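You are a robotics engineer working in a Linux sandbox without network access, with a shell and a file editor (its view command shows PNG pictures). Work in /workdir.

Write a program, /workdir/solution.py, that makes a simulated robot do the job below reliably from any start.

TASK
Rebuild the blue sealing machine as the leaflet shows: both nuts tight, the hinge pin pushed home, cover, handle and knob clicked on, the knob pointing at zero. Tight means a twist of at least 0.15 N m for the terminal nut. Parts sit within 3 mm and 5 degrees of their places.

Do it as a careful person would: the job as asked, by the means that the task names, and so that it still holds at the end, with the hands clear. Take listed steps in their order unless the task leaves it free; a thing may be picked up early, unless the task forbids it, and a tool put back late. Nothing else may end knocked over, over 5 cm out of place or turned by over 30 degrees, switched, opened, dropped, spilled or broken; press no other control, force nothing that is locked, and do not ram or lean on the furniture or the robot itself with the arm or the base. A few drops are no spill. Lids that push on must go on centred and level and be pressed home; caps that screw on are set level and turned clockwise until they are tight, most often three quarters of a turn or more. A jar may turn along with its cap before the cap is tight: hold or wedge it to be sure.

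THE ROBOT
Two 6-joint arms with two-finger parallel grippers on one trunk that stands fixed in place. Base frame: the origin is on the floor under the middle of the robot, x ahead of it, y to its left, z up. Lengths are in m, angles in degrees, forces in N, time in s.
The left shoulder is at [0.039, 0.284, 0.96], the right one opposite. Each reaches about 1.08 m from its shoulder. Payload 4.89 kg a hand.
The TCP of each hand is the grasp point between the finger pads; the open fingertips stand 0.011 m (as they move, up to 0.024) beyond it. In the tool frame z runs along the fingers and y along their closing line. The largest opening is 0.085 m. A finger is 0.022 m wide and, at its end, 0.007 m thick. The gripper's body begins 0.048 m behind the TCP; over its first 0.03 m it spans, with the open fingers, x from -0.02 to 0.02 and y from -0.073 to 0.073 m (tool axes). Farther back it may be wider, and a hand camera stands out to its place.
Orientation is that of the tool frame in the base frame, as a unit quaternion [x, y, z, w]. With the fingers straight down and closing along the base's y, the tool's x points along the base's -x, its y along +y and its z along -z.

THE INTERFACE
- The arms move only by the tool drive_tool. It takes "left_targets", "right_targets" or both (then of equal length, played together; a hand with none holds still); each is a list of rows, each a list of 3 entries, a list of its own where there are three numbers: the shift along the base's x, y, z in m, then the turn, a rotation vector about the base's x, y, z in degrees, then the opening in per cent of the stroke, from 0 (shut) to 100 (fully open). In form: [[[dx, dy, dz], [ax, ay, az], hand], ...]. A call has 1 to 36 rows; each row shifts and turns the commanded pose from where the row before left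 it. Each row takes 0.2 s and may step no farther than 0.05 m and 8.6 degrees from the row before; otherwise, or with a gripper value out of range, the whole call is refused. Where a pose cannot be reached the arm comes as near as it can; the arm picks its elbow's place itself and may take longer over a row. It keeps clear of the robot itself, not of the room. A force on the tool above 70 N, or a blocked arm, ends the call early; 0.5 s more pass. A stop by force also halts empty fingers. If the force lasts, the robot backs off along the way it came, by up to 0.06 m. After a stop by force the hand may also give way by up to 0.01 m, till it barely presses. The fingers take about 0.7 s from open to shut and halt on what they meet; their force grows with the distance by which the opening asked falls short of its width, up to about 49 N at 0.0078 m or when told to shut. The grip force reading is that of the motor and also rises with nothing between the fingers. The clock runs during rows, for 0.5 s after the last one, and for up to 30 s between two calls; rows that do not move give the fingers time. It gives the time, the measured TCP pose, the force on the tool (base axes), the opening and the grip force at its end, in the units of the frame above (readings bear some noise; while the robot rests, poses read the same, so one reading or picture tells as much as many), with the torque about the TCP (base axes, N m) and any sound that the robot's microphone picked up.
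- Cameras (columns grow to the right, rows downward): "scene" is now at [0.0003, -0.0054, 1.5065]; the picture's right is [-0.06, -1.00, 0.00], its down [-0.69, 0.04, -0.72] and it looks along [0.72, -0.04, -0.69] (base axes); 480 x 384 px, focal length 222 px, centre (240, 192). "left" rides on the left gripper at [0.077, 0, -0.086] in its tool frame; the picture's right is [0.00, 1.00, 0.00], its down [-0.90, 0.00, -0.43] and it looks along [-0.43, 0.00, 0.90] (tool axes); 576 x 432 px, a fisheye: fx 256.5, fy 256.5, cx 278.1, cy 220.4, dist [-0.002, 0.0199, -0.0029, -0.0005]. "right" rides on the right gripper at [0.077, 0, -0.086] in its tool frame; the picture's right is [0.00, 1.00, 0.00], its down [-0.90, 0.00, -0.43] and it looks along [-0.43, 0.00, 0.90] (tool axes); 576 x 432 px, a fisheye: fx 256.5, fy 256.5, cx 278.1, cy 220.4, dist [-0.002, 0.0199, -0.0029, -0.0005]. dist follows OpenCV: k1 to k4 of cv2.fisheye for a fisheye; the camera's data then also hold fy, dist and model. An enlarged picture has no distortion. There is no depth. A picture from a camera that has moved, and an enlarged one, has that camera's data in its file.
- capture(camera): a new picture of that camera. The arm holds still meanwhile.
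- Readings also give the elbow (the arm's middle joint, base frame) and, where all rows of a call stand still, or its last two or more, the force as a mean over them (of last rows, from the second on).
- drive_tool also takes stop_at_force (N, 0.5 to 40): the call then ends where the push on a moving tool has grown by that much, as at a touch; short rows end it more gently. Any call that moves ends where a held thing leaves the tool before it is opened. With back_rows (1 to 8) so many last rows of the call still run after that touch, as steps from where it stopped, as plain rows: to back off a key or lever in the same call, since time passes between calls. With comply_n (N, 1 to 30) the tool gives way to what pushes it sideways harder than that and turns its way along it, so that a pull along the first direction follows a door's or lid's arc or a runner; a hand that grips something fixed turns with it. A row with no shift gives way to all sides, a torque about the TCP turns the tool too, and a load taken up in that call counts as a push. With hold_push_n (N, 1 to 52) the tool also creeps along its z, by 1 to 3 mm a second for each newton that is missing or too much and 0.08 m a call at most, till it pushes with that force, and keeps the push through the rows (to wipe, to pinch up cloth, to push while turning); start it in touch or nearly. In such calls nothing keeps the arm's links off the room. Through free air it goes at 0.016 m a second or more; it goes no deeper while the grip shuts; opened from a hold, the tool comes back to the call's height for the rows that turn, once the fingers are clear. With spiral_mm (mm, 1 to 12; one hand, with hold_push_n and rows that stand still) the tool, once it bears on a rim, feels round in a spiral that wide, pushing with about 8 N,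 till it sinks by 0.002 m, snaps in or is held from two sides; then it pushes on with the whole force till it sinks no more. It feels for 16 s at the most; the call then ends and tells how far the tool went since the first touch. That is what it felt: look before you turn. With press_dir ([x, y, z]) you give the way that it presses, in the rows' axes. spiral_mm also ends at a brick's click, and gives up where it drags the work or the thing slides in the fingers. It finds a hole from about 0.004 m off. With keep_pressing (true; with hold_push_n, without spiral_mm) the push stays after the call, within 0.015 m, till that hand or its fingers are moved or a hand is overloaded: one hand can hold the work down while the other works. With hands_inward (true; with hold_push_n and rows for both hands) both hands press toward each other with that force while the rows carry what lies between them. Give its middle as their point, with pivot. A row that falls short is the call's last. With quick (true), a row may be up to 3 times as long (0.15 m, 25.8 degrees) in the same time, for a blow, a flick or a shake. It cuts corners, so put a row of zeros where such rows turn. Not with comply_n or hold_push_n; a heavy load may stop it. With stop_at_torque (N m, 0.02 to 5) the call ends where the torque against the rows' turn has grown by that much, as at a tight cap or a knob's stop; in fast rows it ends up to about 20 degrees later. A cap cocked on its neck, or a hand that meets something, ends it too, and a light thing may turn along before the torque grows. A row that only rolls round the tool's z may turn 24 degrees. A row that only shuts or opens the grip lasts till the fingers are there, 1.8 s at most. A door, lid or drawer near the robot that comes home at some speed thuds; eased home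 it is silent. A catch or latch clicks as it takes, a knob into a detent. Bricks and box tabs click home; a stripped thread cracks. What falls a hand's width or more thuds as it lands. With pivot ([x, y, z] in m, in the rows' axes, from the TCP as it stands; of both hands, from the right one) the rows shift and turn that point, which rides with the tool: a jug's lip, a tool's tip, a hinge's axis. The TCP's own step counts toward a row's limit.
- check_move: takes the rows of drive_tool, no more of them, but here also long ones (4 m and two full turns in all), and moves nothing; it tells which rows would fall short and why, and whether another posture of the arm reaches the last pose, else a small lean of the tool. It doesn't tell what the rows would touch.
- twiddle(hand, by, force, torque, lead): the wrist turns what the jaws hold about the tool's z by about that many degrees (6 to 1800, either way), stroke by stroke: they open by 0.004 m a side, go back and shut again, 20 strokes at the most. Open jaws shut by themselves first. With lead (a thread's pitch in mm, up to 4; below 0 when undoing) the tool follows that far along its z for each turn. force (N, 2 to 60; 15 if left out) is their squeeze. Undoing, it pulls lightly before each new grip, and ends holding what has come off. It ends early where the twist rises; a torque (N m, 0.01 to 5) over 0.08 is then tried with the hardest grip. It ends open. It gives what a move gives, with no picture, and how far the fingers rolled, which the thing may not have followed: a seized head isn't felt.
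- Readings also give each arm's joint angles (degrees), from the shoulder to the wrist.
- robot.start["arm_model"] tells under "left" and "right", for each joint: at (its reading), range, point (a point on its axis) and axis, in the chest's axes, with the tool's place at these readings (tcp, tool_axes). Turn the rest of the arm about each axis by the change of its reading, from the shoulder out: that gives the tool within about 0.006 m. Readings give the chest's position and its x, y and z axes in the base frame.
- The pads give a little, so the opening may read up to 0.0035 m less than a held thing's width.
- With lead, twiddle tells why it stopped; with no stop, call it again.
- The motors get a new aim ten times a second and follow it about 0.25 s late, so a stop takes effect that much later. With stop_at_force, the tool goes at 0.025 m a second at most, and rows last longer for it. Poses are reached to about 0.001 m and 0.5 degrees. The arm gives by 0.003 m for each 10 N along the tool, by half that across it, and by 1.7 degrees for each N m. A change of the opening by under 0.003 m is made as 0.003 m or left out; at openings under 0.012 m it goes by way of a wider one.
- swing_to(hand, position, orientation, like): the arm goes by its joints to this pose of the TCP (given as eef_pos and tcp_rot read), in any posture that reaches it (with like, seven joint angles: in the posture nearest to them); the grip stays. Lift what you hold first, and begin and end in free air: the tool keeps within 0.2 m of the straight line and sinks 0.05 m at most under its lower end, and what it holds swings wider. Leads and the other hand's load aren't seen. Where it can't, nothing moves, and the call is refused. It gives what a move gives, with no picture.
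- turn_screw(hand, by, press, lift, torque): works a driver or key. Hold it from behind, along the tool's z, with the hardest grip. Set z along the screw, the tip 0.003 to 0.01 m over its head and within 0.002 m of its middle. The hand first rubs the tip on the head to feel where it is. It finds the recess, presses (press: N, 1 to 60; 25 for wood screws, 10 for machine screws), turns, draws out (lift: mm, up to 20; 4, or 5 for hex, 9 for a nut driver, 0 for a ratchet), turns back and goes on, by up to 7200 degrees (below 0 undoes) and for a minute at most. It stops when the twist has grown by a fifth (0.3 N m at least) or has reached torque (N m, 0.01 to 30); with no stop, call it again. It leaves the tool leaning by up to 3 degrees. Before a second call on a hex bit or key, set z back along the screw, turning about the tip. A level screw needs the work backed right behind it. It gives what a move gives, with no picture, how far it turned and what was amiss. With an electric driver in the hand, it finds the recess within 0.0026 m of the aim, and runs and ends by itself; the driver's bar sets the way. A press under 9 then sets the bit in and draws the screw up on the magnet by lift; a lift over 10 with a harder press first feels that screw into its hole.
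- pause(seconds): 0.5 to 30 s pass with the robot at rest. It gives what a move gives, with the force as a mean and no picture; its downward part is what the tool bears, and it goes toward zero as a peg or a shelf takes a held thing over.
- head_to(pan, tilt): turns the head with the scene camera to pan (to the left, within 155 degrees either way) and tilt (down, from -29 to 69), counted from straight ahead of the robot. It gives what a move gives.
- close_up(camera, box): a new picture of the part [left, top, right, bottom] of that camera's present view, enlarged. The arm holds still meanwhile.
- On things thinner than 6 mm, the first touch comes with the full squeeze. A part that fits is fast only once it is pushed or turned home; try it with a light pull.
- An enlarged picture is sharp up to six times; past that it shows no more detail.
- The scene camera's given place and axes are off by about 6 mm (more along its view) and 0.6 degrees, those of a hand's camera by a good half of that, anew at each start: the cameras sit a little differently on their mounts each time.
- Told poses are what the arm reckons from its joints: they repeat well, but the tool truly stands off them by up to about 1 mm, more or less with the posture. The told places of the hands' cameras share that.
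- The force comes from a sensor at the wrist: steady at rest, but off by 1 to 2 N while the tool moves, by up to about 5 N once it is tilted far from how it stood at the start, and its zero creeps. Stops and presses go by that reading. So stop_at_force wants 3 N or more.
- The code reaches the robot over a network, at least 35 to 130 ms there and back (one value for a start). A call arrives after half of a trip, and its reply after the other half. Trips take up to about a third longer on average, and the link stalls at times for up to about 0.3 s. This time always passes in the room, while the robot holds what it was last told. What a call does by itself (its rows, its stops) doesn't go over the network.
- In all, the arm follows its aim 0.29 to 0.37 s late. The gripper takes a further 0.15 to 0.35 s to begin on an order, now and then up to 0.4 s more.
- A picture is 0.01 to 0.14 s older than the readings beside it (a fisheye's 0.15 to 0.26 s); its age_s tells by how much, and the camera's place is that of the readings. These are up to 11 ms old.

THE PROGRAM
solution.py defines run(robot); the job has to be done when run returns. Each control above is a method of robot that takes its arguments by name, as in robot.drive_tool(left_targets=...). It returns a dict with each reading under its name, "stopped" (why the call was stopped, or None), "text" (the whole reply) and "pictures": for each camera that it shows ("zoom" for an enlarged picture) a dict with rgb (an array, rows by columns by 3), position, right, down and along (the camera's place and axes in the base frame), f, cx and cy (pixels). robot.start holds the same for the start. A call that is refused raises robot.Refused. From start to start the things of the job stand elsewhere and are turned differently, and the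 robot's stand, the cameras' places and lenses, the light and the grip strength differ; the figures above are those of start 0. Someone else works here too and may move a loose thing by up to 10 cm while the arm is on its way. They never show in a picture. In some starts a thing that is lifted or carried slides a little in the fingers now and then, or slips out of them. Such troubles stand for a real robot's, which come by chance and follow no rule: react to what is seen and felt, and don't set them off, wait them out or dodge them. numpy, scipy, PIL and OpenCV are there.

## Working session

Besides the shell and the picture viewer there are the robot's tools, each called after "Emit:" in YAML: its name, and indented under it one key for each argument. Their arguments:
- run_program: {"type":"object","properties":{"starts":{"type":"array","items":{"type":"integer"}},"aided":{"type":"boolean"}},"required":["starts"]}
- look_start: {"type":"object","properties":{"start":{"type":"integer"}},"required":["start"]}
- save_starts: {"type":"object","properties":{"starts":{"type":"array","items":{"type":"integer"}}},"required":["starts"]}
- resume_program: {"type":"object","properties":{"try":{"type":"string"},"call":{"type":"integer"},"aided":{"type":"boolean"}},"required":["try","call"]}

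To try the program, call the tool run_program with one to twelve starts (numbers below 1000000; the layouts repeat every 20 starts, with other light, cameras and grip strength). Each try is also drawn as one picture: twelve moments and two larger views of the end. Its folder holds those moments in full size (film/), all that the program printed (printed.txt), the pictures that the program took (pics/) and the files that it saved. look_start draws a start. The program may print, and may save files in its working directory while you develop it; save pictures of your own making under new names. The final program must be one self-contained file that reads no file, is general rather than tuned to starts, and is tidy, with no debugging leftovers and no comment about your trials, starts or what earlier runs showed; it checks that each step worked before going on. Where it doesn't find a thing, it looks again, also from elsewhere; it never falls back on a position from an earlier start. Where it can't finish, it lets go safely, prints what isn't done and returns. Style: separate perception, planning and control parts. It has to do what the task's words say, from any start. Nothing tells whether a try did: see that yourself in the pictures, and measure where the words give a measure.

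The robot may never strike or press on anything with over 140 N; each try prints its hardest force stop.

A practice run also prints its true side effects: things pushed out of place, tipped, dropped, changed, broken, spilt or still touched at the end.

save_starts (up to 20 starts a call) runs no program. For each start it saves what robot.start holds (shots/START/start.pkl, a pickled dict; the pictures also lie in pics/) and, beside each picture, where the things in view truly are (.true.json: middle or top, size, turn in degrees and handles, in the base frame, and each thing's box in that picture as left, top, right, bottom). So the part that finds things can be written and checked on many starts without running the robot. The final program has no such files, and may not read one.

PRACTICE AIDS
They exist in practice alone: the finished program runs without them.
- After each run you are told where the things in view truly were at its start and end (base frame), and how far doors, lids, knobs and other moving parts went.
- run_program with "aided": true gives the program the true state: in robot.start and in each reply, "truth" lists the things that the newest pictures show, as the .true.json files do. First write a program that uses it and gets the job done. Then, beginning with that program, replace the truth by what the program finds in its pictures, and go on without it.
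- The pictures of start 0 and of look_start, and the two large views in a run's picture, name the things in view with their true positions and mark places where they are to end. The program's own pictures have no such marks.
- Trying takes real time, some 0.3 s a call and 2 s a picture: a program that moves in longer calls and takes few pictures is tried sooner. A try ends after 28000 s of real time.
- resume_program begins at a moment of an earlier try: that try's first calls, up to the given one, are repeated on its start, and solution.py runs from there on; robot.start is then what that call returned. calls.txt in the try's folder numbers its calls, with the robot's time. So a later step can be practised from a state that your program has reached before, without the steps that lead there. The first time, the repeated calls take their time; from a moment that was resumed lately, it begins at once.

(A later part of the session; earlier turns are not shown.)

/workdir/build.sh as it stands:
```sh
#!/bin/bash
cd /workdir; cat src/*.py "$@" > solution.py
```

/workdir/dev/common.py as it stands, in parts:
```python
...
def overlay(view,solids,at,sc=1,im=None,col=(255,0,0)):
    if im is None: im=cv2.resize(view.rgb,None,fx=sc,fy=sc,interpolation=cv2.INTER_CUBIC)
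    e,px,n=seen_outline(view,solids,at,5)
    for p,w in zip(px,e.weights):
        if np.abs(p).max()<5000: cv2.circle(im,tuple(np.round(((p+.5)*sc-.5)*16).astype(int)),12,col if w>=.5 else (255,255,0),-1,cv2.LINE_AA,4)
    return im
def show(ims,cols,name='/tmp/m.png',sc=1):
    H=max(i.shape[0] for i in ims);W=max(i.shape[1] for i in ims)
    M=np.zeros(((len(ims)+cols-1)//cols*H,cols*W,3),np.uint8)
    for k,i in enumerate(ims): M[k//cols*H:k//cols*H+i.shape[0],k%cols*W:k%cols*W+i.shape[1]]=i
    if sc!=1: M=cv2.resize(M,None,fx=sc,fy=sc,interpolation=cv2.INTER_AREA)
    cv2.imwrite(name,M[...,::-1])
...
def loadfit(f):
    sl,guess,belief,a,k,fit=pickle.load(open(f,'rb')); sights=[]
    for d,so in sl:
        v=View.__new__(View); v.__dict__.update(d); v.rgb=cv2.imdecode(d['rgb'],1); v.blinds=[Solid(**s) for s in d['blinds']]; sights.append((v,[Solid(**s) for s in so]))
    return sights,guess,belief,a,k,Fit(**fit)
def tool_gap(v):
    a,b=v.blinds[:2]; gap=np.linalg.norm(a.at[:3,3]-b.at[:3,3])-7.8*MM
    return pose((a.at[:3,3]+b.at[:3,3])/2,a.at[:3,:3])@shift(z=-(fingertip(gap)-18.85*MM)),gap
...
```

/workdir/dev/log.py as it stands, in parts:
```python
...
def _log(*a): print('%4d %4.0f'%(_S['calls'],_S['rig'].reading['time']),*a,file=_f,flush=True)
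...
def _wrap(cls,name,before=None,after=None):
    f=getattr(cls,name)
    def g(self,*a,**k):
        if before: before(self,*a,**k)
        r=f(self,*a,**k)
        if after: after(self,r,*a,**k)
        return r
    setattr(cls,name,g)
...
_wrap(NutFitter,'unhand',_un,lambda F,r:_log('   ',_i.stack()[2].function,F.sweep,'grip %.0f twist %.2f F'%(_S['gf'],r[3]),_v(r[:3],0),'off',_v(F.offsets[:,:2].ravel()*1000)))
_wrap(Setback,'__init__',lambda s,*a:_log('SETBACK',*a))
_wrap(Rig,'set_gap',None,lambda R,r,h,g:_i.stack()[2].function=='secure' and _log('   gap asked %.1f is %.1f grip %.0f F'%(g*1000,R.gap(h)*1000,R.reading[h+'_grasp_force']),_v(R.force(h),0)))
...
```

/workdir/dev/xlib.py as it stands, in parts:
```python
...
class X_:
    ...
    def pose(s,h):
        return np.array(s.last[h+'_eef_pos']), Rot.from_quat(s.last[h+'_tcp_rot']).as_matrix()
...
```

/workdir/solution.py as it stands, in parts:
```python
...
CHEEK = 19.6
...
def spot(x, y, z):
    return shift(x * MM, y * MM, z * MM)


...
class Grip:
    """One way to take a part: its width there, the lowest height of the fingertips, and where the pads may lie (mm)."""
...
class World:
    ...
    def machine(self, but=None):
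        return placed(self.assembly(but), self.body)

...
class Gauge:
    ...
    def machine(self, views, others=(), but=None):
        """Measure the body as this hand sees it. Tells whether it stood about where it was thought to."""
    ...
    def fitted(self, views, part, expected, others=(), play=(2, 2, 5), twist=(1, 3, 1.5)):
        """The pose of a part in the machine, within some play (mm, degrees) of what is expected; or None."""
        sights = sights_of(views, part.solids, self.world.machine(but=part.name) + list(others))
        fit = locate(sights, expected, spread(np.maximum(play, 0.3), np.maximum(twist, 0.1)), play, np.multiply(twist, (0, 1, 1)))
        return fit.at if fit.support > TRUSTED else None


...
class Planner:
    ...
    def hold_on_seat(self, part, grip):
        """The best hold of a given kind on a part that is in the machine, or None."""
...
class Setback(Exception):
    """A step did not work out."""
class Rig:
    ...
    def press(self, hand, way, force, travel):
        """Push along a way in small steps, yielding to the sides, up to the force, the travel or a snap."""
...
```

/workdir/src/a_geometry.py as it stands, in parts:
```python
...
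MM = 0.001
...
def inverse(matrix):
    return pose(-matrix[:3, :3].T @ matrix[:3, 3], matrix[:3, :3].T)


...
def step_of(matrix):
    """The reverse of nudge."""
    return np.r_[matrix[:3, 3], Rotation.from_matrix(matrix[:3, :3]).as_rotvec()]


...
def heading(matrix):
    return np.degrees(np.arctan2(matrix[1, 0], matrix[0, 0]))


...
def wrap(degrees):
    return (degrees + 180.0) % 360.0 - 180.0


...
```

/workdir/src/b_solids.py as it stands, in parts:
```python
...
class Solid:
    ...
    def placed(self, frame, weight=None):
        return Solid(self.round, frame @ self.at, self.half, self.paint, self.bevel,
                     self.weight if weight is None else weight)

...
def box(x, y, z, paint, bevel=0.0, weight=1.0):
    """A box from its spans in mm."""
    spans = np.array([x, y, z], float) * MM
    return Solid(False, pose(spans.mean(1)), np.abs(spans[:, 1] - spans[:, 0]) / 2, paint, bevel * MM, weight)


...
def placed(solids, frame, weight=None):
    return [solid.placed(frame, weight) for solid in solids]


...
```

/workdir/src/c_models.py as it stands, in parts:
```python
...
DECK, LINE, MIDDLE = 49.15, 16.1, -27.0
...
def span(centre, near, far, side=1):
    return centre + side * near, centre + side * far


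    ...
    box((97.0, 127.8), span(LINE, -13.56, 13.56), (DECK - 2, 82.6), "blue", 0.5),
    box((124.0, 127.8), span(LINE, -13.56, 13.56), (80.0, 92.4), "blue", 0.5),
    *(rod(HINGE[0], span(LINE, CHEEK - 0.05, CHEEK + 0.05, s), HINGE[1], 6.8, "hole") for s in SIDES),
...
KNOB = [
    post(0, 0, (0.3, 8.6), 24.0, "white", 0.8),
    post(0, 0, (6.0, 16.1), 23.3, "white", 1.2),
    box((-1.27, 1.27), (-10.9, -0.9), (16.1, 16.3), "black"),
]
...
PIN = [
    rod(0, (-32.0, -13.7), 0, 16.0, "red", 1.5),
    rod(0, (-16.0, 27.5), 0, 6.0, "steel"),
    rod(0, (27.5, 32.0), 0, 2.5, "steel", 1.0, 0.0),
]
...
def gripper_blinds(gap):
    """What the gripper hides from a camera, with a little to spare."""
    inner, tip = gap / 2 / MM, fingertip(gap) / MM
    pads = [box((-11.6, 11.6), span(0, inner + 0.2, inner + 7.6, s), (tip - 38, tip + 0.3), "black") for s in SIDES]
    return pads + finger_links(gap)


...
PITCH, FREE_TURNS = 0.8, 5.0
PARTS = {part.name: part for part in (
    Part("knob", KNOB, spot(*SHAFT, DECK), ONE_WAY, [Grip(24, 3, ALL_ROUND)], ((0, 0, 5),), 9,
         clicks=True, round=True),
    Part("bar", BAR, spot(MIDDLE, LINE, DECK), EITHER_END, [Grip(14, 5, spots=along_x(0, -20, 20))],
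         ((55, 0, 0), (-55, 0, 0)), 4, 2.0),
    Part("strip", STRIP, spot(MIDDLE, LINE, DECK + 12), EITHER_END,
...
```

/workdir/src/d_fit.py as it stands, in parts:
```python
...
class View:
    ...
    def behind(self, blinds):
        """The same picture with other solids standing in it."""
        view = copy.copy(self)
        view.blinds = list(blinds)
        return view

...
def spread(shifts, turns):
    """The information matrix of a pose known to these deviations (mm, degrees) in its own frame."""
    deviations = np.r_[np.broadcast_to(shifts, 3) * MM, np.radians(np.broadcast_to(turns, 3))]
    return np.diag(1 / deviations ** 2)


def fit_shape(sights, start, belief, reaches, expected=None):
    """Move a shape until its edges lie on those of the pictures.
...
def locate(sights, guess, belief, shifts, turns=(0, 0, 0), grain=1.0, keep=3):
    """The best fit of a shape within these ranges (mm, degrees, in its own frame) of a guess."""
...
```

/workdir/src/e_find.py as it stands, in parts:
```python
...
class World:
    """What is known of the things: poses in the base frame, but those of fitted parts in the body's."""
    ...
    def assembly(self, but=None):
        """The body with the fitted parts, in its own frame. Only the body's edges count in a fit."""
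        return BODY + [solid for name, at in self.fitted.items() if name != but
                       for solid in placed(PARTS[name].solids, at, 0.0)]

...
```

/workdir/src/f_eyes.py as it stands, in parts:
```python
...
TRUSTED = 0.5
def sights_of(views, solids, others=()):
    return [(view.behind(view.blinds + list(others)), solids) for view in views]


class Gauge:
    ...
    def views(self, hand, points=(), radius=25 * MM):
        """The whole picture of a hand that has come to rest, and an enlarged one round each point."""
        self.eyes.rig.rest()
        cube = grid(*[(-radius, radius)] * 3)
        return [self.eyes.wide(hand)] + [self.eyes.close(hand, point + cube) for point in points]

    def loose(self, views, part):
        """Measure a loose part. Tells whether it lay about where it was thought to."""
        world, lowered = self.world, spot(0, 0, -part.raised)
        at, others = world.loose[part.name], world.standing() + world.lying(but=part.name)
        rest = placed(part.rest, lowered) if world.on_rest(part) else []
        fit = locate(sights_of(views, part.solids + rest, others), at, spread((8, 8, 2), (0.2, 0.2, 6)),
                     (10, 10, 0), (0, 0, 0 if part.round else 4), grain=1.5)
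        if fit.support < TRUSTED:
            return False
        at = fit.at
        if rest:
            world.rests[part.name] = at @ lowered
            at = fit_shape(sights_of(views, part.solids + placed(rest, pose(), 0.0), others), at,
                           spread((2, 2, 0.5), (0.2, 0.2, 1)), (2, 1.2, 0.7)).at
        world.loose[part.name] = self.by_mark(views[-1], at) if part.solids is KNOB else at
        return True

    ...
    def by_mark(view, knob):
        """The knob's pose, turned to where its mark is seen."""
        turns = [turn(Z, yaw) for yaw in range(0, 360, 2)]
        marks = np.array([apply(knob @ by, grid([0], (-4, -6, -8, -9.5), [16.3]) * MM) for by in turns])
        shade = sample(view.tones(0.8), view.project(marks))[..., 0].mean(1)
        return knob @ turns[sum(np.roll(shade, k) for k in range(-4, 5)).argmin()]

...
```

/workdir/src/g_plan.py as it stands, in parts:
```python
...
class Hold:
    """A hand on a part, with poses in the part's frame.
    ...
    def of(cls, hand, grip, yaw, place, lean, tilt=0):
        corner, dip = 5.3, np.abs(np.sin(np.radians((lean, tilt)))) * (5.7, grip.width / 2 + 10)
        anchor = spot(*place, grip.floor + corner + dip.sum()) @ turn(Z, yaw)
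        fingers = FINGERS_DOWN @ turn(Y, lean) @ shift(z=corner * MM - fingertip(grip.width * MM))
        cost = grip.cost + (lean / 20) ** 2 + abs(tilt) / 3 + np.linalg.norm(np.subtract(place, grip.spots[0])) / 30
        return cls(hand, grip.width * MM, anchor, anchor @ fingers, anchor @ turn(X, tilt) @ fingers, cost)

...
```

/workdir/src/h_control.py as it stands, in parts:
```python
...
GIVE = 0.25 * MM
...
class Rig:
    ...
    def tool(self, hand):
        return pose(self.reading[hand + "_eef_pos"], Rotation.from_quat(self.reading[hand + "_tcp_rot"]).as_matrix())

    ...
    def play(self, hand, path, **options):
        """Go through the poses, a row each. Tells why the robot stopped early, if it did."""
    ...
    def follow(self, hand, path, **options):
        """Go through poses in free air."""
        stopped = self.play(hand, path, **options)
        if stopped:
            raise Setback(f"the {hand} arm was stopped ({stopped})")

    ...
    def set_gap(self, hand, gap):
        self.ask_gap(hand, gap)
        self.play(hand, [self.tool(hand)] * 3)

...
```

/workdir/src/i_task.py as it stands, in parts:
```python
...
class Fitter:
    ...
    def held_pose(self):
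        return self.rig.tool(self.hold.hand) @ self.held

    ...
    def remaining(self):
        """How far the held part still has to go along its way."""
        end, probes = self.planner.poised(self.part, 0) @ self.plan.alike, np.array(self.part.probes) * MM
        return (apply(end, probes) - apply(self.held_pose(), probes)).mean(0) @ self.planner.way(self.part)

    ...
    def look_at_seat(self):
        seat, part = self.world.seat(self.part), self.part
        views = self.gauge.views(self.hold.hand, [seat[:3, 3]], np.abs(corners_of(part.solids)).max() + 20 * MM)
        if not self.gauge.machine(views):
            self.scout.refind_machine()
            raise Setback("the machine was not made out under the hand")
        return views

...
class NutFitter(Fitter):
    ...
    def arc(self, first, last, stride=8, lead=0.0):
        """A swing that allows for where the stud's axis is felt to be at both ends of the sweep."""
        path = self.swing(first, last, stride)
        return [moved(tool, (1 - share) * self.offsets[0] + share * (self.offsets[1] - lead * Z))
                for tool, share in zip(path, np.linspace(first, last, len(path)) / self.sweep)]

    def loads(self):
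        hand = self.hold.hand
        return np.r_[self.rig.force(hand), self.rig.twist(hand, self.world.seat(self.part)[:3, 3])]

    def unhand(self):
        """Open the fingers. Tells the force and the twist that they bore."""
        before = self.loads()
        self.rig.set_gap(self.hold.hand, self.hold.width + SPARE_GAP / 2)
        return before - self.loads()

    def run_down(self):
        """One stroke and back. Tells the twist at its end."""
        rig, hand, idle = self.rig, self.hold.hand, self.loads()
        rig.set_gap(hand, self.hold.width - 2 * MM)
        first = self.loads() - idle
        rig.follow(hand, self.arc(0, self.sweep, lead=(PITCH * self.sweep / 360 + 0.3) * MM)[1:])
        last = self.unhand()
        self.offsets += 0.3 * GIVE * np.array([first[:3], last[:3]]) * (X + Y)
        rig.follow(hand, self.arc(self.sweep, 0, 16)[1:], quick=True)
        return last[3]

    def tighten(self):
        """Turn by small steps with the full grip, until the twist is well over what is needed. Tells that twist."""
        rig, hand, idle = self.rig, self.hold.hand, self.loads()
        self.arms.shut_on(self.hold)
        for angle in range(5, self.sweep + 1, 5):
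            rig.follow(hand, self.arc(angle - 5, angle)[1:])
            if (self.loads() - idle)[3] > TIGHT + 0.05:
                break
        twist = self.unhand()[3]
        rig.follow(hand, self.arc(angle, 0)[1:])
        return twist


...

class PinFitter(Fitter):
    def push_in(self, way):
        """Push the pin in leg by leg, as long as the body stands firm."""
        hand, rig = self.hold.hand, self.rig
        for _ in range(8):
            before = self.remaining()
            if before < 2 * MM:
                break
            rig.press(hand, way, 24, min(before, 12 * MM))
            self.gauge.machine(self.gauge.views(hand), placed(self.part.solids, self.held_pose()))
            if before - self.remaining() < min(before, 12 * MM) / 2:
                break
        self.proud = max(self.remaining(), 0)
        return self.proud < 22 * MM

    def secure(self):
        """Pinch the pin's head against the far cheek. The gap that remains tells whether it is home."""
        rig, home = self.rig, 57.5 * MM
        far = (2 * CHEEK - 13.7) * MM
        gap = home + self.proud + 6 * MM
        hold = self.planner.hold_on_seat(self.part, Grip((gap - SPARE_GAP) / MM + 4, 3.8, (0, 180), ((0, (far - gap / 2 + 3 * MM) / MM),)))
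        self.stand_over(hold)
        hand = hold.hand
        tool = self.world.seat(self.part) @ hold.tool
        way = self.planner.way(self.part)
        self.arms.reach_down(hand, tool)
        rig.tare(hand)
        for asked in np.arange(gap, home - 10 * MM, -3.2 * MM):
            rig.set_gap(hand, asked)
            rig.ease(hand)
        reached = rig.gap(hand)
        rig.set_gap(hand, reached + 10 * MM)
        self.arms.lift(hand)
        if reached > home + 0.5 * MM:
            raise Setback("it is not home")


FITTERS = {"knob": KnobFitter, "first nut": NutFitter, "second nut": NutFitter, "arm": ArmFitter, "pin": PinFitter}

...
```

View /tmp/m.png

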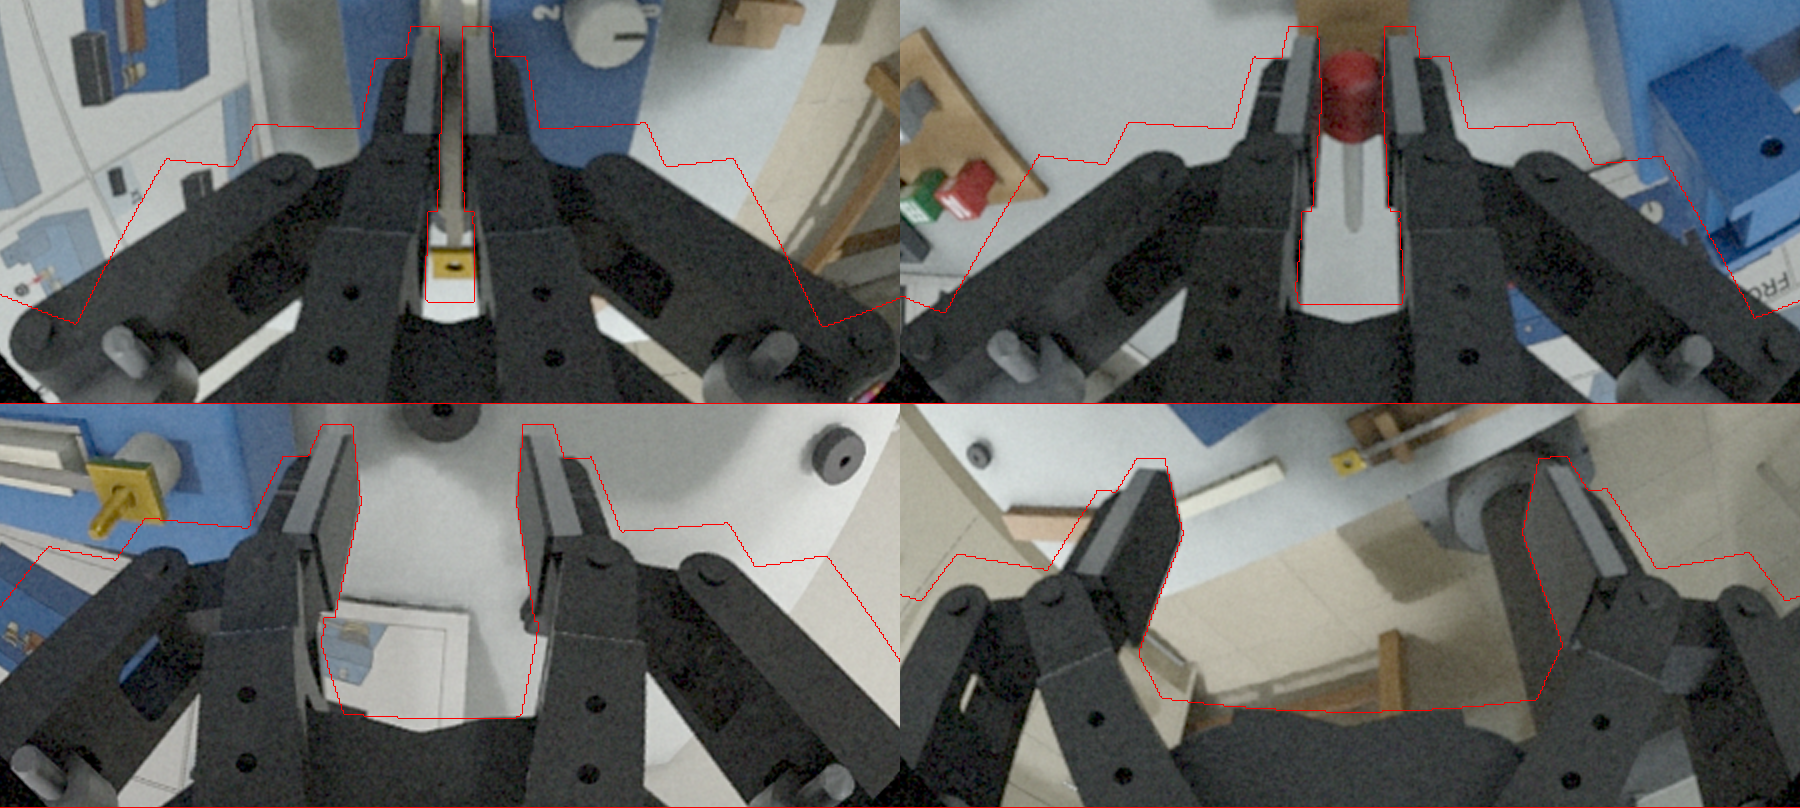

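```bash
cd /workdir && cat > dev/t17.py <<'E'
exec(open('/workdir/dev/common.py').read())
R='/workdir/runs/027_start0/'
st=pickle.load(open(R+'state_pin.pkl','rb')); W=World(**st['world'])
sh,gh,_,_,_,fh=loadfit(R+'f031_held.pkl')
sights,guess,belief,a,k,fit=loadfit(R+'f032_machine.pkl')
T,gap=tool_gap(sights[0][0]); load=placed(sh[0][1],fh.at)
H=Hold.of('right',PARTS['pin'].grips[0],90,(0,-26.5),0)
load=placed(PIN,fh.at@inverse(H.anchor))
S=[(v.behind(placed(gripper_blinds(gap),T)+load),W.assembly()) for v,_ in sights]
f=locate(S,guess,belief,*a,**k); print(f.support,f.count,step_of(inverse(guess)@f.at)*U, np.sqrt(np.diag(np.linalg.inv(f.information)))*U)
show([overlay(v,s,f.at) for v,s in S],3)
E
python3 dev/t17.py
```

```text
0.67668012569582 203.5 [ 0.251  0.486  0.253  0.102 -0.041  0.067] [0.121 0.194 0.221 0.13  0.077 0.096]
```

View /tmp/m.png

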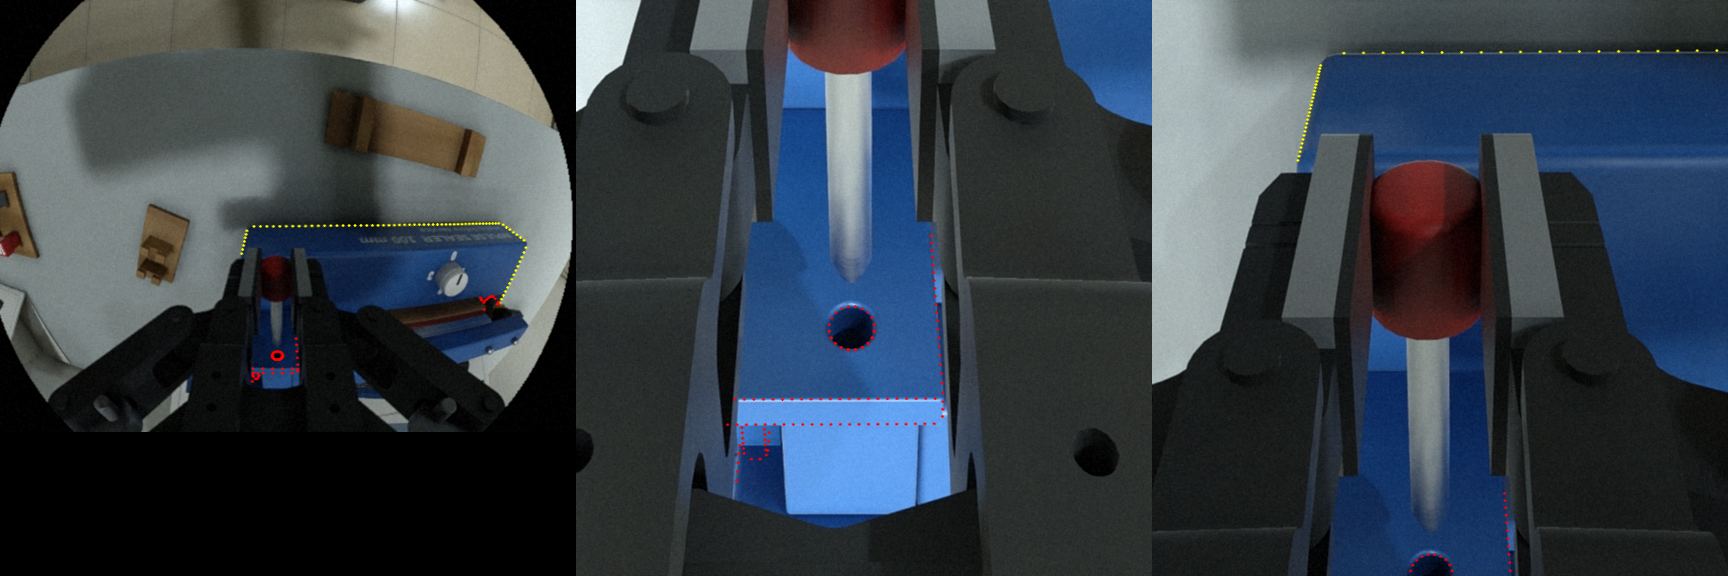

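```bash
cd /workdir && cat > dev/sub.py <<'E'
def sub(f,*pairs):
    p='/workdir/'+f if '/' in f else '/workdir/src/'+[x for x in __import__('os').listdir('/workdir/src') if x.startswith(f+'_')][0]
    s=open(p).read()
    for a,b in zip(pairs[::2],pairs[1::2]):
        assert s.count(a)==1,(s.count(a),a)
        s=s.replace(a,b)
    open(p,'w').write(s)
E
python3 - <<'E'
exec(open('/workdir/dev/sub.py').read())
sub('c','''box((124.0, 127.8), span(LINE, -13.56, 13.56), (80.0, 92.4), "blue", 0.5),''','''box((124.0, 127.8), span(LINE, -13.56, 13.56), (80.0, 92.4), "blue", 0.5, 0.0),''')
sub('f','''        if fit.support < TRUSTED:
            return False
        at = fit.at
        if rest:
            world.rests[part.name] = at @ lowered
            at = fit_shape(sights_of(views, part.solids + placed(rest, pose(), 0.0), others), at,
                           spread((2, 2, 0.5), (0.2, 0.2, 1)), (2, 1.2, 0.7)).at
        world.loose[part.name] = self.by_mark(views[-1], at) if part.solids is KNOB else at
''','''        if rest and fit.support > TRUSTED:
            world.rests[part.name] = fit.at @ lowered
            fit = locate(sights_of(views, part.solids + placed(rest, pose(), 0.0), others), fit.at,
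                         spread((2, 2, 0.5), (0.2, 0.2, 1)), (0, 0, 0), grain=1.5)
        if fit.support < TRUSTED:
            return False
        world.loose[part.name] = self.by_mark(views[-1], fit.at) if part.solids is KNOB else fit.at
''')
sub('i','''        rig.set_gap(hand, self.hold.width - 2 * MM)
        first = self.loads() - idle
        rig.follow(hand, self.arc(0, self.sweep, lead=(PITCH * self.sweep / 360 + 0.3) * MM)[1:])
        last = self.unhand()
        self.offsets += 0.3 * GIVE * np.array([first[:3], last[:3]]) * (X + Y)
        rig.follow(hand, self.arc(self.sweep, 0, 16)[1:], quick=True)
        return last[3]
''','''        rig.set_gap(hand, self.hold.width - 3.5 * MM)
        first = self.loads() - idle
        rig.play(hand, self.arc(0, self.sweep, lead=(PITCH * self.sweep / 360 + 0.3) * MM)[1:])
        last = self.unhand()
        self.offsets += 0.3 * GIVE * np.array([first[:3], last[:3]]) * (X + Y)
        self.swing_back()
        return last[3]

    def swing_back(self):
        hand = self.hold.hand
        reached = wrap(heading(self.arc(0, 0)[0]) - heading(self.rig.tool(hand)))
        self.rig.follow(hand, self.arc(reached, 0, 16)[1:], quick=True)
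''','''        rig.follow(hand, self.arc(angle, 0)[1:])
''','''        self.swing_back()
''')
E
echo /workdir/runs/027_start0/state_pin.pkl > resume.txt; ./build.sh dev/log.py
```

```text
(no output)
```

Emit:
resume_program:
  try: "027_start0"
  call: 590

```text
start 0: the program ran to its end; ended at 1106 s after 130 calls; force stops 0; side effects: none; picture: runs/028_start0/film.png
truly, at the start (base frame, m): sealing machine body middle [0.792, -0.039, 0.781], turned -85.0 degrees; insulating bar middle [0.679, 0.139, 0.736], turned -93.0 degrees; heating strip middle [0.66, -0.048, 0.748], turned -93.0 degrees; pressing arm middle [0.7, -0.304, 0.751], turned -88.0 degrees; hinge pin middle [0.777, -0.258, 0.755], turned -110.0 degrees; terminal nut middle [0.802, 0.303, 0.736], turned -9.0 degrees; terminal nut middle [0.795, 0.145, 0.736], turned 72.0 degrees; strip cover middle [0.715, 0.279, 0.738], turned -115.0 degrees; arm handle middle [0.886, 0.225, 0.737], turned 77.0 degrees; timer knob middle [0.914, -0.321, 0.738], turned -123.0 degrees; strip rest middle [0.66, -0.048, 0.738], turned -93.0 degrees; pin rest middle [0.777, -0.259, 0.743], turned -110.0 degrees
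truly, at the end (base frame, m): sealing machine body middle [0.789, -0.04, 0.781], turned -86.0 degrees; heating strip middle [0.803, -0.012, 0.793], turned -86.0 degrees; pressing arm middle [0.805, -0.037, 0.816], turned -86.0 degrees; hinge pin middle [0.807, -0.149, 0.822], turned -86.0 degrees; terminal nut middle [0.797, 0.071, 0.802], turned -38.0 degrees; strip cover middle [0.803, -0.011, 0.787], turned -86.0 degrees; arm handle middle [0.799, 0.048, 0.838], turned -86.0 degrees; timer knob middle [0.756, -0.012, 0.787], turned -86.0 degrees
```

```bash
cd /workdir; cat runs/028_start0/log.txt; cat runs/028_start0/printed.txt
```

```text
 591  946 ===== pin real 1792 cpu 1
 591  946  plan right lean 0 yaw 90 at 0 -26 -2 cost 0.0 src 0.777 -0.260 0.752 -110 
 595  953    f001_loose d 0.2 0.1 1.2 0.0 -0.1 -0.3 sup 0.81 n 150
 595  953    f002_loose d -0.4 -0.0 0.1 0.0 -0.0 0.2 sup 0.92 n 44
 598  955    f003_loose d 0.3 0.1 0.1 0.0 -0.1 -0.1 sup 0.80 n 150
 598  955    f004_loose d -0.3 0.1 0.0 0.0 -0.0 0.3 sup 0.89 n 44
 600  959   shut gap 15.6 force 48
 606  964    f005_held d 0.4 0.1 0.7 -0.0 0.4 -0.1 sup 0.86 n 281
 606  964    f006_machine d 0.3 0.9 0.2 0.1 -0.0 0.0 sup 0.70 n 201
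 615  977   aligned 0.07 0.36 0.27 0.09 0.16 0.23
 617  979       0.3 -46.6 0.1 0.0 -0.1 0.2 F -0 0 -0 M 0.05 0.00 -0.01 gap 15.6
 618  980       -0.2 -44.9 -0.1 0.0 -0.2 0.2 F -1 -1 -0 M 0.07 0.08 -0.05 gap 15.6
 619  981       -0.4 -43.4 0.1 -0.1 -0.1 0.2 F -4 -1 0 M 0.07 0.11 -0.03 gap 15.6
 620  982       -0.1 -42.0 0.2 -0.1 -0.1 0.2 F -7 -1 1 M 0.05 0.07 -0.02 gap 15.6
 621  983       -0.2 -40.3 -0.0 -0.1 -0.1 0.1 F -6 -3 1 M 0.08 0.11 -0.10 gap 15.6
 622  984       0.2 -38.4 0.3 -0.2 -0.1 0.3 F -6 -1 1 M 0.03 0.10 -0.02 gap 15.6
 623  985       0.2 -36.7 0.4 -0.2 -0.1 0.3 F -6 -1 1 M 0.05 0.13 0.00 gap 15.6
 625  986    f007_machine d 0.2 -0.2 0.2 0.0 0.0 -0.1 sup 0.76 n 63
 626  987       -0.2 -34.2 0.1 -0.1 -0.2 0.4 F -6 -1 -0 M 0.02 0.18 -0.02 gap 15.6
 627  988       -0.2 -32.4 0.2 0.0 -0.3 0.3 F -7 -2 -0 M 0.13 0.08 -0.02 gap 15.6
 628  989       -0.2 -29.7 0.1 0.0 -0.3 0.3 F -6 -2 1 M 0.09 0.12 -0.06 gap 15.6
 629  990       -0.0 -28.5 0.3 0.0 -0.2 0.4 F -6 -1 1 M 0.11 0.13 0.00 gap 15.6
 630  991       0.0 -25.9 0.3 0.0 -0.2 0.4 F -7 -0 1 M 0.08 0.09 0.02 gap 15.6
 631  992       -0.1 -24.2 0.1 0.0 -0.2 0.4 F -6 -0 1 M 0.13 0.16 0.03 gap 15.6
 633  993    f008_machine d -0.2 0.2 -0.0 0.0 -0.0 -0.0 sup 0.70 n 82
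 634  994       0.2 -22.6 0.1 0.0 -0.1 0.4 F -6 -1 1 M 0.13 0.21 0.02 gap 15.6
 635  995       0.2 -21.3 0.1 0.0 -0.1 0.4 F -6 -0 1 M 0.06 0.16 0.02 gap 15.6
 636  996       0.4 -19.0 0.1 -0.1 -0.1 0.4 F -6 -0 0 M 0.11 0.16 0.01 gap 15.6
 637  997       0.4 -16.5 0.1 -0.1 -0.1 0.4 F -6 0 0 M 0.04 0.23 0.02 gap 15.6
 638  998       0.1 -15.1 0.1 -0.0 -0.2 0.3 F -6 -1 0 M 0.01 0.18 -0.02 gap 15.6
 639  998       0.4 -12.3 -0.0 -0.0 -0.2 0.3 F -5 -1 1 M -0.02 0.20 -0.04 gap 15.6
 641 1000    f009_machine d -0.1 0.0 -0.0 0.0 -0.0 -0.0 sup 0.74 n 86
 642 1001       0.4 -10.8 0.1 -0.1 -0.1 0.4 F -6 -1 0 M 0.07 0.23 0.01 gap 15.6
 643 1002       0.5 -8.5 -0.0 -0.0 -0.1 0.5 F -6 -0 1 M 0.03 0.19 0.01 gap 15.6
 644 1002       0.3 -7.1 -0.1 -0.0 -0.2 0.4 F -6 -1 1 M 0.03 0.18 -0.03 gap 15.6
 645 1004       0.2 -4.3 -0.1 -0.1 -0.2 0.4 F -6 -1 1 M 0.00 0.14 -0.03 gap 15.6
 646 1004       0.4 -3.0 -0.1 -0.1 -0.1 0.5 F -6 -0 0 M 0.06 0.14 0.01 gap 15.6
 647 1005       0.1 -0.4 0.1 -0.1 -0.2 0.5 F -6 -1 1 M -0.04 0.12 -0.03 gap 15.6
 649 1006    f010_machine d 0.4 -0.1 -0.1 0.0 0.0 0.0 sup 0.85 n 69
 650 1008        F -3 0 -2 M 0.01 0.15 -0.01 gap 15.6
 651 1008        F -1 0 -0 M 0.03 0.10 0.01 gap 15.6
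 658 1018    f011_machine d 0.2 -0.6 -0.3 -0.0 -0.0 0.1 sup 0.81 n 158
 661 1023    gap asked 63.7 is 63.6 grip 0 F 0 -0 -0
 662 1025    gap asked 60.5 is 60.9 grip 0 F 0 -0 -0
 663 1026    gap asked 57.3 is 57.5 grip 0 F 0 -0 -0
 664 1027    gap asked 54.1 is 56.4 grip 12 F 5 1 -1
 665 1028        F 3 0 1 M 0.03 0.09 -0.05 gap 56.4
 666 1029        F 0 -0 -0 M 0.05 0.04 -0.04 gap 56.4
 667 1035    gap asked 50.9 is 55.8 grip 21 F 3 1 3
 668 1036        F 3 1 1 M -0.01 0.47 -0.01 gap 55.1
 669 1038    gap asked 47.7 is 49.0 grip 3 F 4 0 5
 670 1039        F 4 1 4 M -0.01 0.22 -0.03 gap 49.0
 671 1040        F 2 1 2 M -0.01 0.16 -0.04 gap 48.3
 672 1040        F 1 1 1 M 0.00 0.13 0.01 gap 47.9
 673 1042    gap asked 57.9 is 58.5 grip 0 F 0 1 -1
 674 1043 ===== handle real 2054 cpu 6
 674 1043  plan left lean 0 yaw 0 at 0 0 8 cost 0.0 src 0.886 0.225 0.728 78 
 680 1056    f012_loose d 0.6 0.6 2.0 -0.0 0.0 -0.7 sup 0.86 n 55
 683 1059    f013_loose d 0.3 0.2 -0.1 -0.0 0.1 0.0 sup 0.89 n 60
 685 1062   shut gap 36.0 force 49
 691 1071    f014_held d -0.3 0.1 0.5 -0.3 0.9 -0.2 sup 0.77 n 412
 691 1071    f015_machine d -0.6 -0.6 1.9 0.0 -0.0 -0.4 sup 0.90 n 48
 691 1071    f016_fitted d -0.3 0.0 0.9 -0.0 -0.2 -0.2 sup 0.92 n 90
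 698 1082   aligned 0.22 0.27 0.02 0.14 0.26 -0.01
 700 1084       -0.4 0.1 6.0 0.0 -0.0 0.1 F -0 -0 0 M -0.01 -0.09 0.00 gap 36.0
 701 1085       -0.4 0.1 4.0 0.0 -0.0 0.1 F 0 -0 0 M -0.02 -0.03 0.00 gap 36.0
 702 1086       -0.4 0.2 1.9 -0.1 0.0 0.1 F -1 -0 0 M -0.05 -0.12 -0.01 gap 36.0
 703 1087       -0.3 0.4 0.8 0.0 0.1 0.1 F 0 0 2 M 0.01 -0.04 -0.01 gap 36.0
 704 1088       -0.4 0.4 0.6 0.0 0.3 0.1 F -0 0 4 M 0.03 -0.09 -0.01 gap 36.0
 705 1089       -0.4 0.6 0.5 0.1 0.2 0.1 F -0 0 6 M 0.03 -0.07 -0.01 gap 36.0
 706 1090       -0.3 -0.1 0.2 0.3 0.2 0.1 F 1 0 9 M 0.07 -0.03 -0.01 gap 36.0
 707 1090       -0.2 0.1 0.1 0.1 0.2 0.1 F -1 0 11 M 0.05 -0.01 -0.01 gap 36.0
 708 1091       0.0 0.3 -0.1 0.3 -0.1 0.1 F 0 1 15 M 0.01 -0.04 0.00 gap 36.0
 709 1092    ! drive_tool stopped: None heard: snap
 709 1092       -0.4 0.2 -0.8 0.3 0.2 0.1 F -1 0 17 M 0.19 0.02 -0.01 gap 36.0
 710 1093        F 0 0 10 M 0.11 -0.12 0.00 gap 36.0
 711 1094        F -1 0 6 M 0.10 -0.08 0.00 gap 36.0
 712 1095        F 1 -0 3 M 0.07 -0.19 0.00 gap 36.0
 713 1096        F -0 0 3 M 0.10 -0.13 -0.01 gap 36.0
 718 1100    f017_machine d 0.1 -0.2 0.1 0.0 -0.1 -0.1 sup 0.91 n 144
 718 1100    f018_fitted d -0.0 -0.4 -0.6 0.1 0.7 0.5 sup 0.92 n 146
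 720 1106 END real 2178 cpu 10
```

View /workdir/runs/028_start0/film.png

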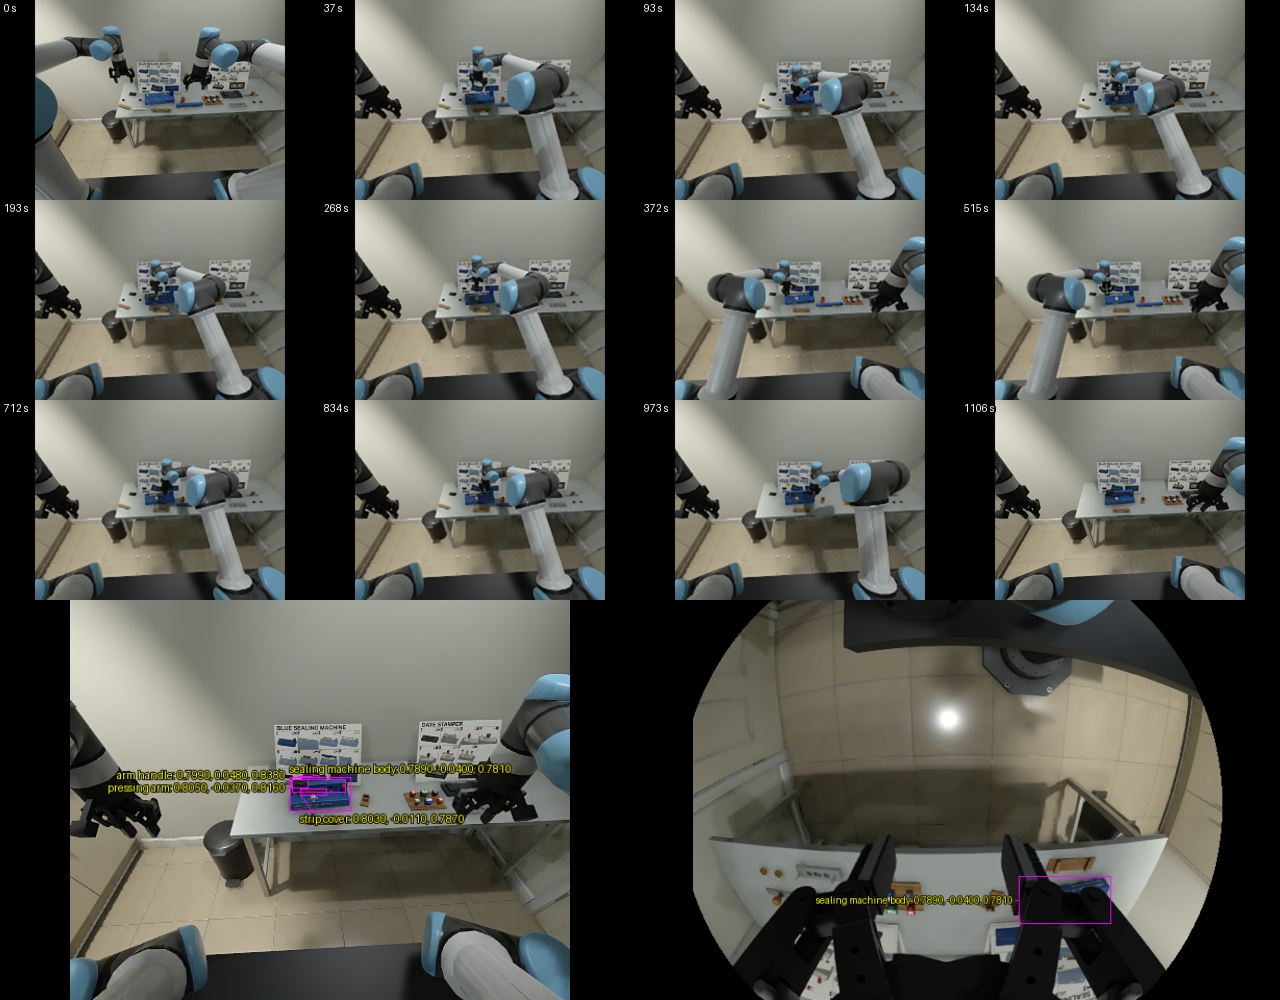

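```bash
cd /workdir && python3 - <<'E'
exec(open('/workdir/dev/sub.py').read())
s=open('src/i_task.py').read()
a=s.index('class PinFitter'); b=s.index('FITTERS = ')
s=s[:a]+'''class PinFitter(Fitter):
    def push_in(self, way):
        """Push the pin in leg by leg, and look after each whether the body stood firm."""
        hand, rig = self.hold.hand, self.rig
        for _ in range(8):
            before = self.remaining()
            leg = 12 * MM if before > 14 * MM else before + 1.5 * MM
            rig.press(hand, way, 24, leg)
            self.gauge.machine(self.gauge.views(hand), placed(self.part.solids, self.held_pose()))
            if self.remaining() < MM or before - self.remaining() < leg / 3:
                break
        return self.remaining() < 20 * MM

    def secure(self):
        for _ in range(3):
            proud = self.proud()
            if proud < 1.5 * MM:
                return
            self.pinch(proud)
        raise Setback("it is not home")

    def proud(self):
        """How far the pin's head is seen to stand off the cheek."""
        views, seat = self.look_at_seat(), self.world.seat(self.part)
        at = self.gauge.fitted(views, self.part, seat @ spot(0, -10, 0), play=(0, 12, 0), twist=(0, 0, 0))
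        if at is None:
            raise Setback("it is not seen in the hinge")
        return -(inverse(seat) @ at)[1, 3]

    def pinch(self, proud):
        """Squeeze the head against the far cheek. The hand tilts, so that its far pad stays above the pin's tip."""
        rig, width = self.rig, 18.3 + 2 * CHEEK + proud / MM
        grip = Grip(width, -10.5, (0,), ((0, 2 * CHEEK - 13.7 - width / 2),))
        hold = self.planner.hold_on_seat(self.part, grip)
        raise Setback("no pinch yet")


'''+s[b:]
open('src/i_task.py','w').write(s)
sub('dev/log.py','''_wrap(Setback,'__init__',lambda s,*a:_log('SETBACK',*a))''','''def _tr():
    if _S['truth']: _log('  truth',_j.dumps(_S['truth']))
_wrap(Setback,'__init__',lambda s,*a:(_log('SETBACK',*a),_tr()))''')
E
rm -f resume.txt; ./build.sh dev/log.py; python3 -c "import ast;ast.parse(open('solution.py').read())"; python3 -c "
import json;d=json.load(open('shots/0/pics/'+[f for f in __import__('os').listdir('shots/0/pics') if 'scene.true' in f][0]));print(json.dumps(d)[:900])"
```

```text
{"time_s": 0.0, "things": [{"name": "sealing machine body", "centre": [0.792, -0.039, 0.781], "size": [0.27, 0.11, 0.103], "yaw": -85.0, "tilt": 0, "foot_top_z": [0.73, 0.833], "box": [211, 170, 269, 202]}, {"name": "insulating bar", "centre": [0.679, 0.139, 0.736], "size": [0.12, 0.014, 0.012], "yaw": -93.0, "tilt": 0, "foot_top_z": [0.73, 0.742], "box": [188, 208, 215, 212]}, {"name": "heating strip", "centre": [0.66, -0.048, 0.748], "size": [0.184, 0.016, 0.004], "yaw": -93.0, "tilt": 0, "foot_top_z": [0.746, 0.75], "box": [222, 208, 263, 212]}, {"name": "pressing arm", "centre": [0.7, -0.304, 0.751], "size": [0.242, 0.026, 0.042], "yaw": -88.0, "tilt": 0, "foot_top_z": [0.73, 0.772], "box": [271, 196, 324, 207]}, {"name": "hinge pin",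 "centre": [0.777, -0.258, 0.755], "size": [0.016, 0.064, 0.016], "yaw": -110.0, "tilt": 9, "foot_top_z": [0.746, 0.764]}, {"name": "terminal nut", "cen
```

Emit:
run_program:
  starts: [4,5,11]
  aided: true

```text
start 4: the program ran to its end; ended at 358 s after 262 calls; force stops 0; side effects: none; picture: runs/029_start4/film.png
truly, at the start (base frame, m): sealing machine body middle [0.771, -0.118, 0.781], turned -93.0 degrees; insulating bar middle [0.636, 0.211, 0.736], turned 87.0 degrees; heating strip middle [0.646, 0.033, 0.748], turned -97.0 degrees; pressing arm middle [0.645, -0.296, 0.751], turned -88.0 degrees; hinge pin middle [0.754, -0.322, 0.755], turned -89.0 degrees; terminal nut middle [0.868, 0.179, 0.736], turned -97.0 degrees; terminal nut middle [0.786, 0.122, 0.736], turned -111.0 degrees; strip cover middle [0.726, 0.207, 0.738], turned -114.0 degrees; arm handle middle [0.955, 0.151, 0.737], turned -104.0 degrees; timer knob middle [0.796, -0.413, 0.738], turned 5.0 degrees; strip rest middle [0.646, 0.033, 0.738], turned -97.0 degrees; year block middle [0.646, -0.537, 0.753], turned -95.0 degrees; pin rest middle [0.754, -0.323, 0.743], turned -89.0 degrees; day block middle [0.701, -0.542, 0.753], turned -95.0 degrees; month block middle [0.641, -0.592, 0.753], turned -95.0 degrees
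truly, at the end (base frame, m): sealing machine body middle [0.771, -0.118, 0.781], turned -93.0 degrees; insulating bar middle [0.788, -0.091, 0.785], turned -93.0 degrees; heating strip middle [0.789, -0.091, 0.793], turned 87.0 degrees; pressing arm middle [0.645, -0.296, 0.751], turned -88.0 degrees; hinge pin middle [0.754, -0.322, 0.755], turned -89.0 degrees; terminal nut middle [0.868, 0.179, 0.736], turned -97.0 degrees; terminal nut middle [0.786, 0.122, 0.736], turned -111.0 degrees; strip cover middle [0.726, 0.207, 0.738], turned -114.0 degrees; arm handle middle [0.955, 0.151, 0.737], turned -104.0 degrees; timer knob middle [0.742, -0.086, 0.787], turned -92.0 degrees
strip: the right arm was stopped (stopped in row 2 (right hand): the held thing left the tool; the commanded pose is now the measured one)
strip: it does not sit in its place
strip: the fingers did not get hold of it
strip: the fingers did not get hold of it
strip: the fingers did not get hold of it
strip: the fingers did not get hold of it
strip: the fingers did not get hold of it
Gave up, because the fingers did not get hold of it. Not done: strip, first nut, second nut, cover, arm, pin, handle.

start 5: the program ran to its end; ended at 567 s after 353 calls; force stops 0; side effects: bs pad on the floor; picture: runs/029_start5/film.png
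truly, at the start (base frame, m): sealing machine body middle [0.812, -0.003, 0.781], turned 84.0 degrees; insulating bar middle [0.645, -0.02, 0.736], turned -106.0 degrees; heating strip middle [0.712, 0.001, 0.748], turned -97.0 degrees; pressing arm middle [0.686, -0.235, 0.751], turned -90.0 degrees; hinge pin middle [0.792, -0.251, 0.755], turned -125.0 degrees; terminal nut middle [0.869, 0.3, 0.736], turned 38.0 degrees; terminal nut middle [0.927, 0.178, 0.736], turned 85.0 degrees; strip cover middle [0.806, 0.246, 0.738], turned -86.0 degrees; arm handle middle [0.947, 0.246, 0.737], turned -106.0 degrees; timer knob middle [0.824, -0.389, 0.738], turned 168.0 degrees; year block middle [0.702, -0.48, 0.753], turned -96.0 degrees; pin rest middle [0.791, -0.251, 0.743], turned -125.0 degrees; day block middle [0.756, -0.486, 0.753], turned -96.0 degrees; month block middle [0.696, -0.534, 0.753], turned -96.0 degrees; month block middle [0.75, -0.54, 0.753], turned -96.0 degrees; type board middle [0.723, -0.537, 0.734], turned -96.0 degrees
truly, at the end (base frame, m): sealing machine body middle [0.812, -0.003, 0.781], turned 84.0 degrees; insulating bar middle [0.647, 0.171, 0.006], turned 99.0 degrees; heating strip middle [0.712, 0.001, 0.748], turned -97.0 degrees; pressing arm middle [0.686, -0.235, 0.751], turned -90.0 degrees; hinge pin middle [0.792, -0.251, 0.755], turned -125.0 degrees; terminal nut middle [0.869, 0.3, 0.736], turned 38.0 degrees; terminal nut middle [0.927, 0.178, 0.736], turned 85.0 degrees; strip cover middle [0.806, 0.246, 0.738], turned -86.0 degrees; arm handle middle [0.947, 0.246, 0.737], turned -106.0 degrees; timer knob middle [0.84, -0.036, 0.788], turned 84.0 degrees
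bar: the right arm was stopped (stopped in row 2 (right hand): the held thing left the tool; the commanded pose is now the measured one)
bar: it is nowhere in sight
bar: it is nowhere in sight
bar: it is nowhere in sight
bar: it is nowhere in sight
bar: it is nowhere in sight
bar: it is nowhere in sight
Gave up, because it is nowhere in sight. Not done: bar, strip, first nut, second nut, cover, arm, pin, handle.

start 11: the program ran to its end; ended at 1074 s after 685 calls; force stops 0; side effects: none; picture: runs/029_start11/film.png
truly, at the start (base frame, m): sealing machine body middle [0.882, -0.09, 0.781], turned -100.0 degrees; insulating bar middle [0.975, 0.245, 0.736], turned -25.0 degrees; heating strip middle [0.751, -0.017, 0.748], turned -86.0 degrees; pressing arm middle [0.724, -0.264, 0.751], turned -76.0 degrees; hinge pin middle [0.864, -0.302, 0.755], turned -116.0 degrees; terminal nut middle [0.879, 0.147, 0.736], turned 63.0 degrees; terminal nut middle [0.834, 0.097, 0.736], turned 86.0 degrees; strip cover middle [0.791, 0.214, 0.738], turned -20.0 degrees; arm handle middle [0.952, 0.131, 0.737], turned -94.0 degrees; timer knob middle [0.796, -0.419, 0.738], turned 174.0 degrees; year block middle [0.778, -0.527, 0.753], turned -94.0 degrees; pin rest middle [0.863, -0.303, 0.743], turned -116.0 degrees; day block middle [0.833, -0.531, 0.753], turned -94.0 degrees; month block middle [0.774, -0.582, 0.753], turned -94.0 degrees; month block middle [0.829, -0.586, 0.753], turned -94.0 degrees; type board middle [0.802, -0.584, 0.734], turned -94.0 degrees
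truly, at the end (base frame, m): sealing machine body middle [0.881, -0.09, 0.781], turned -100.0 degrees; insulating bar middle [0.901, -0.066, 0.785], turned -100.0 degrees; heating strip middle [0.902, -0.066, 0.793], turned -100.0 degrees; pressing arm middle [0.897, -0.092, 0.816], turned -100.0 degrees; hinge pin middle [0.872, -0.2, 0.822], turned -100.0 degrees; terminal nut middle [0.888, -0.148, 0.802], turned -40.0 degrees; terminal nut middle [0.916, 0.016, 0.802], turned 36.0 degrees; strip cover middle [0.902, -0.066, 0.787], turned 80.0 degrees; arm handle middle [0.912, -0.007, 0.838], turned -99.0 degrees; timer knob middle [0.856, -0.055, 0.787], turned -99.0 degrees
```

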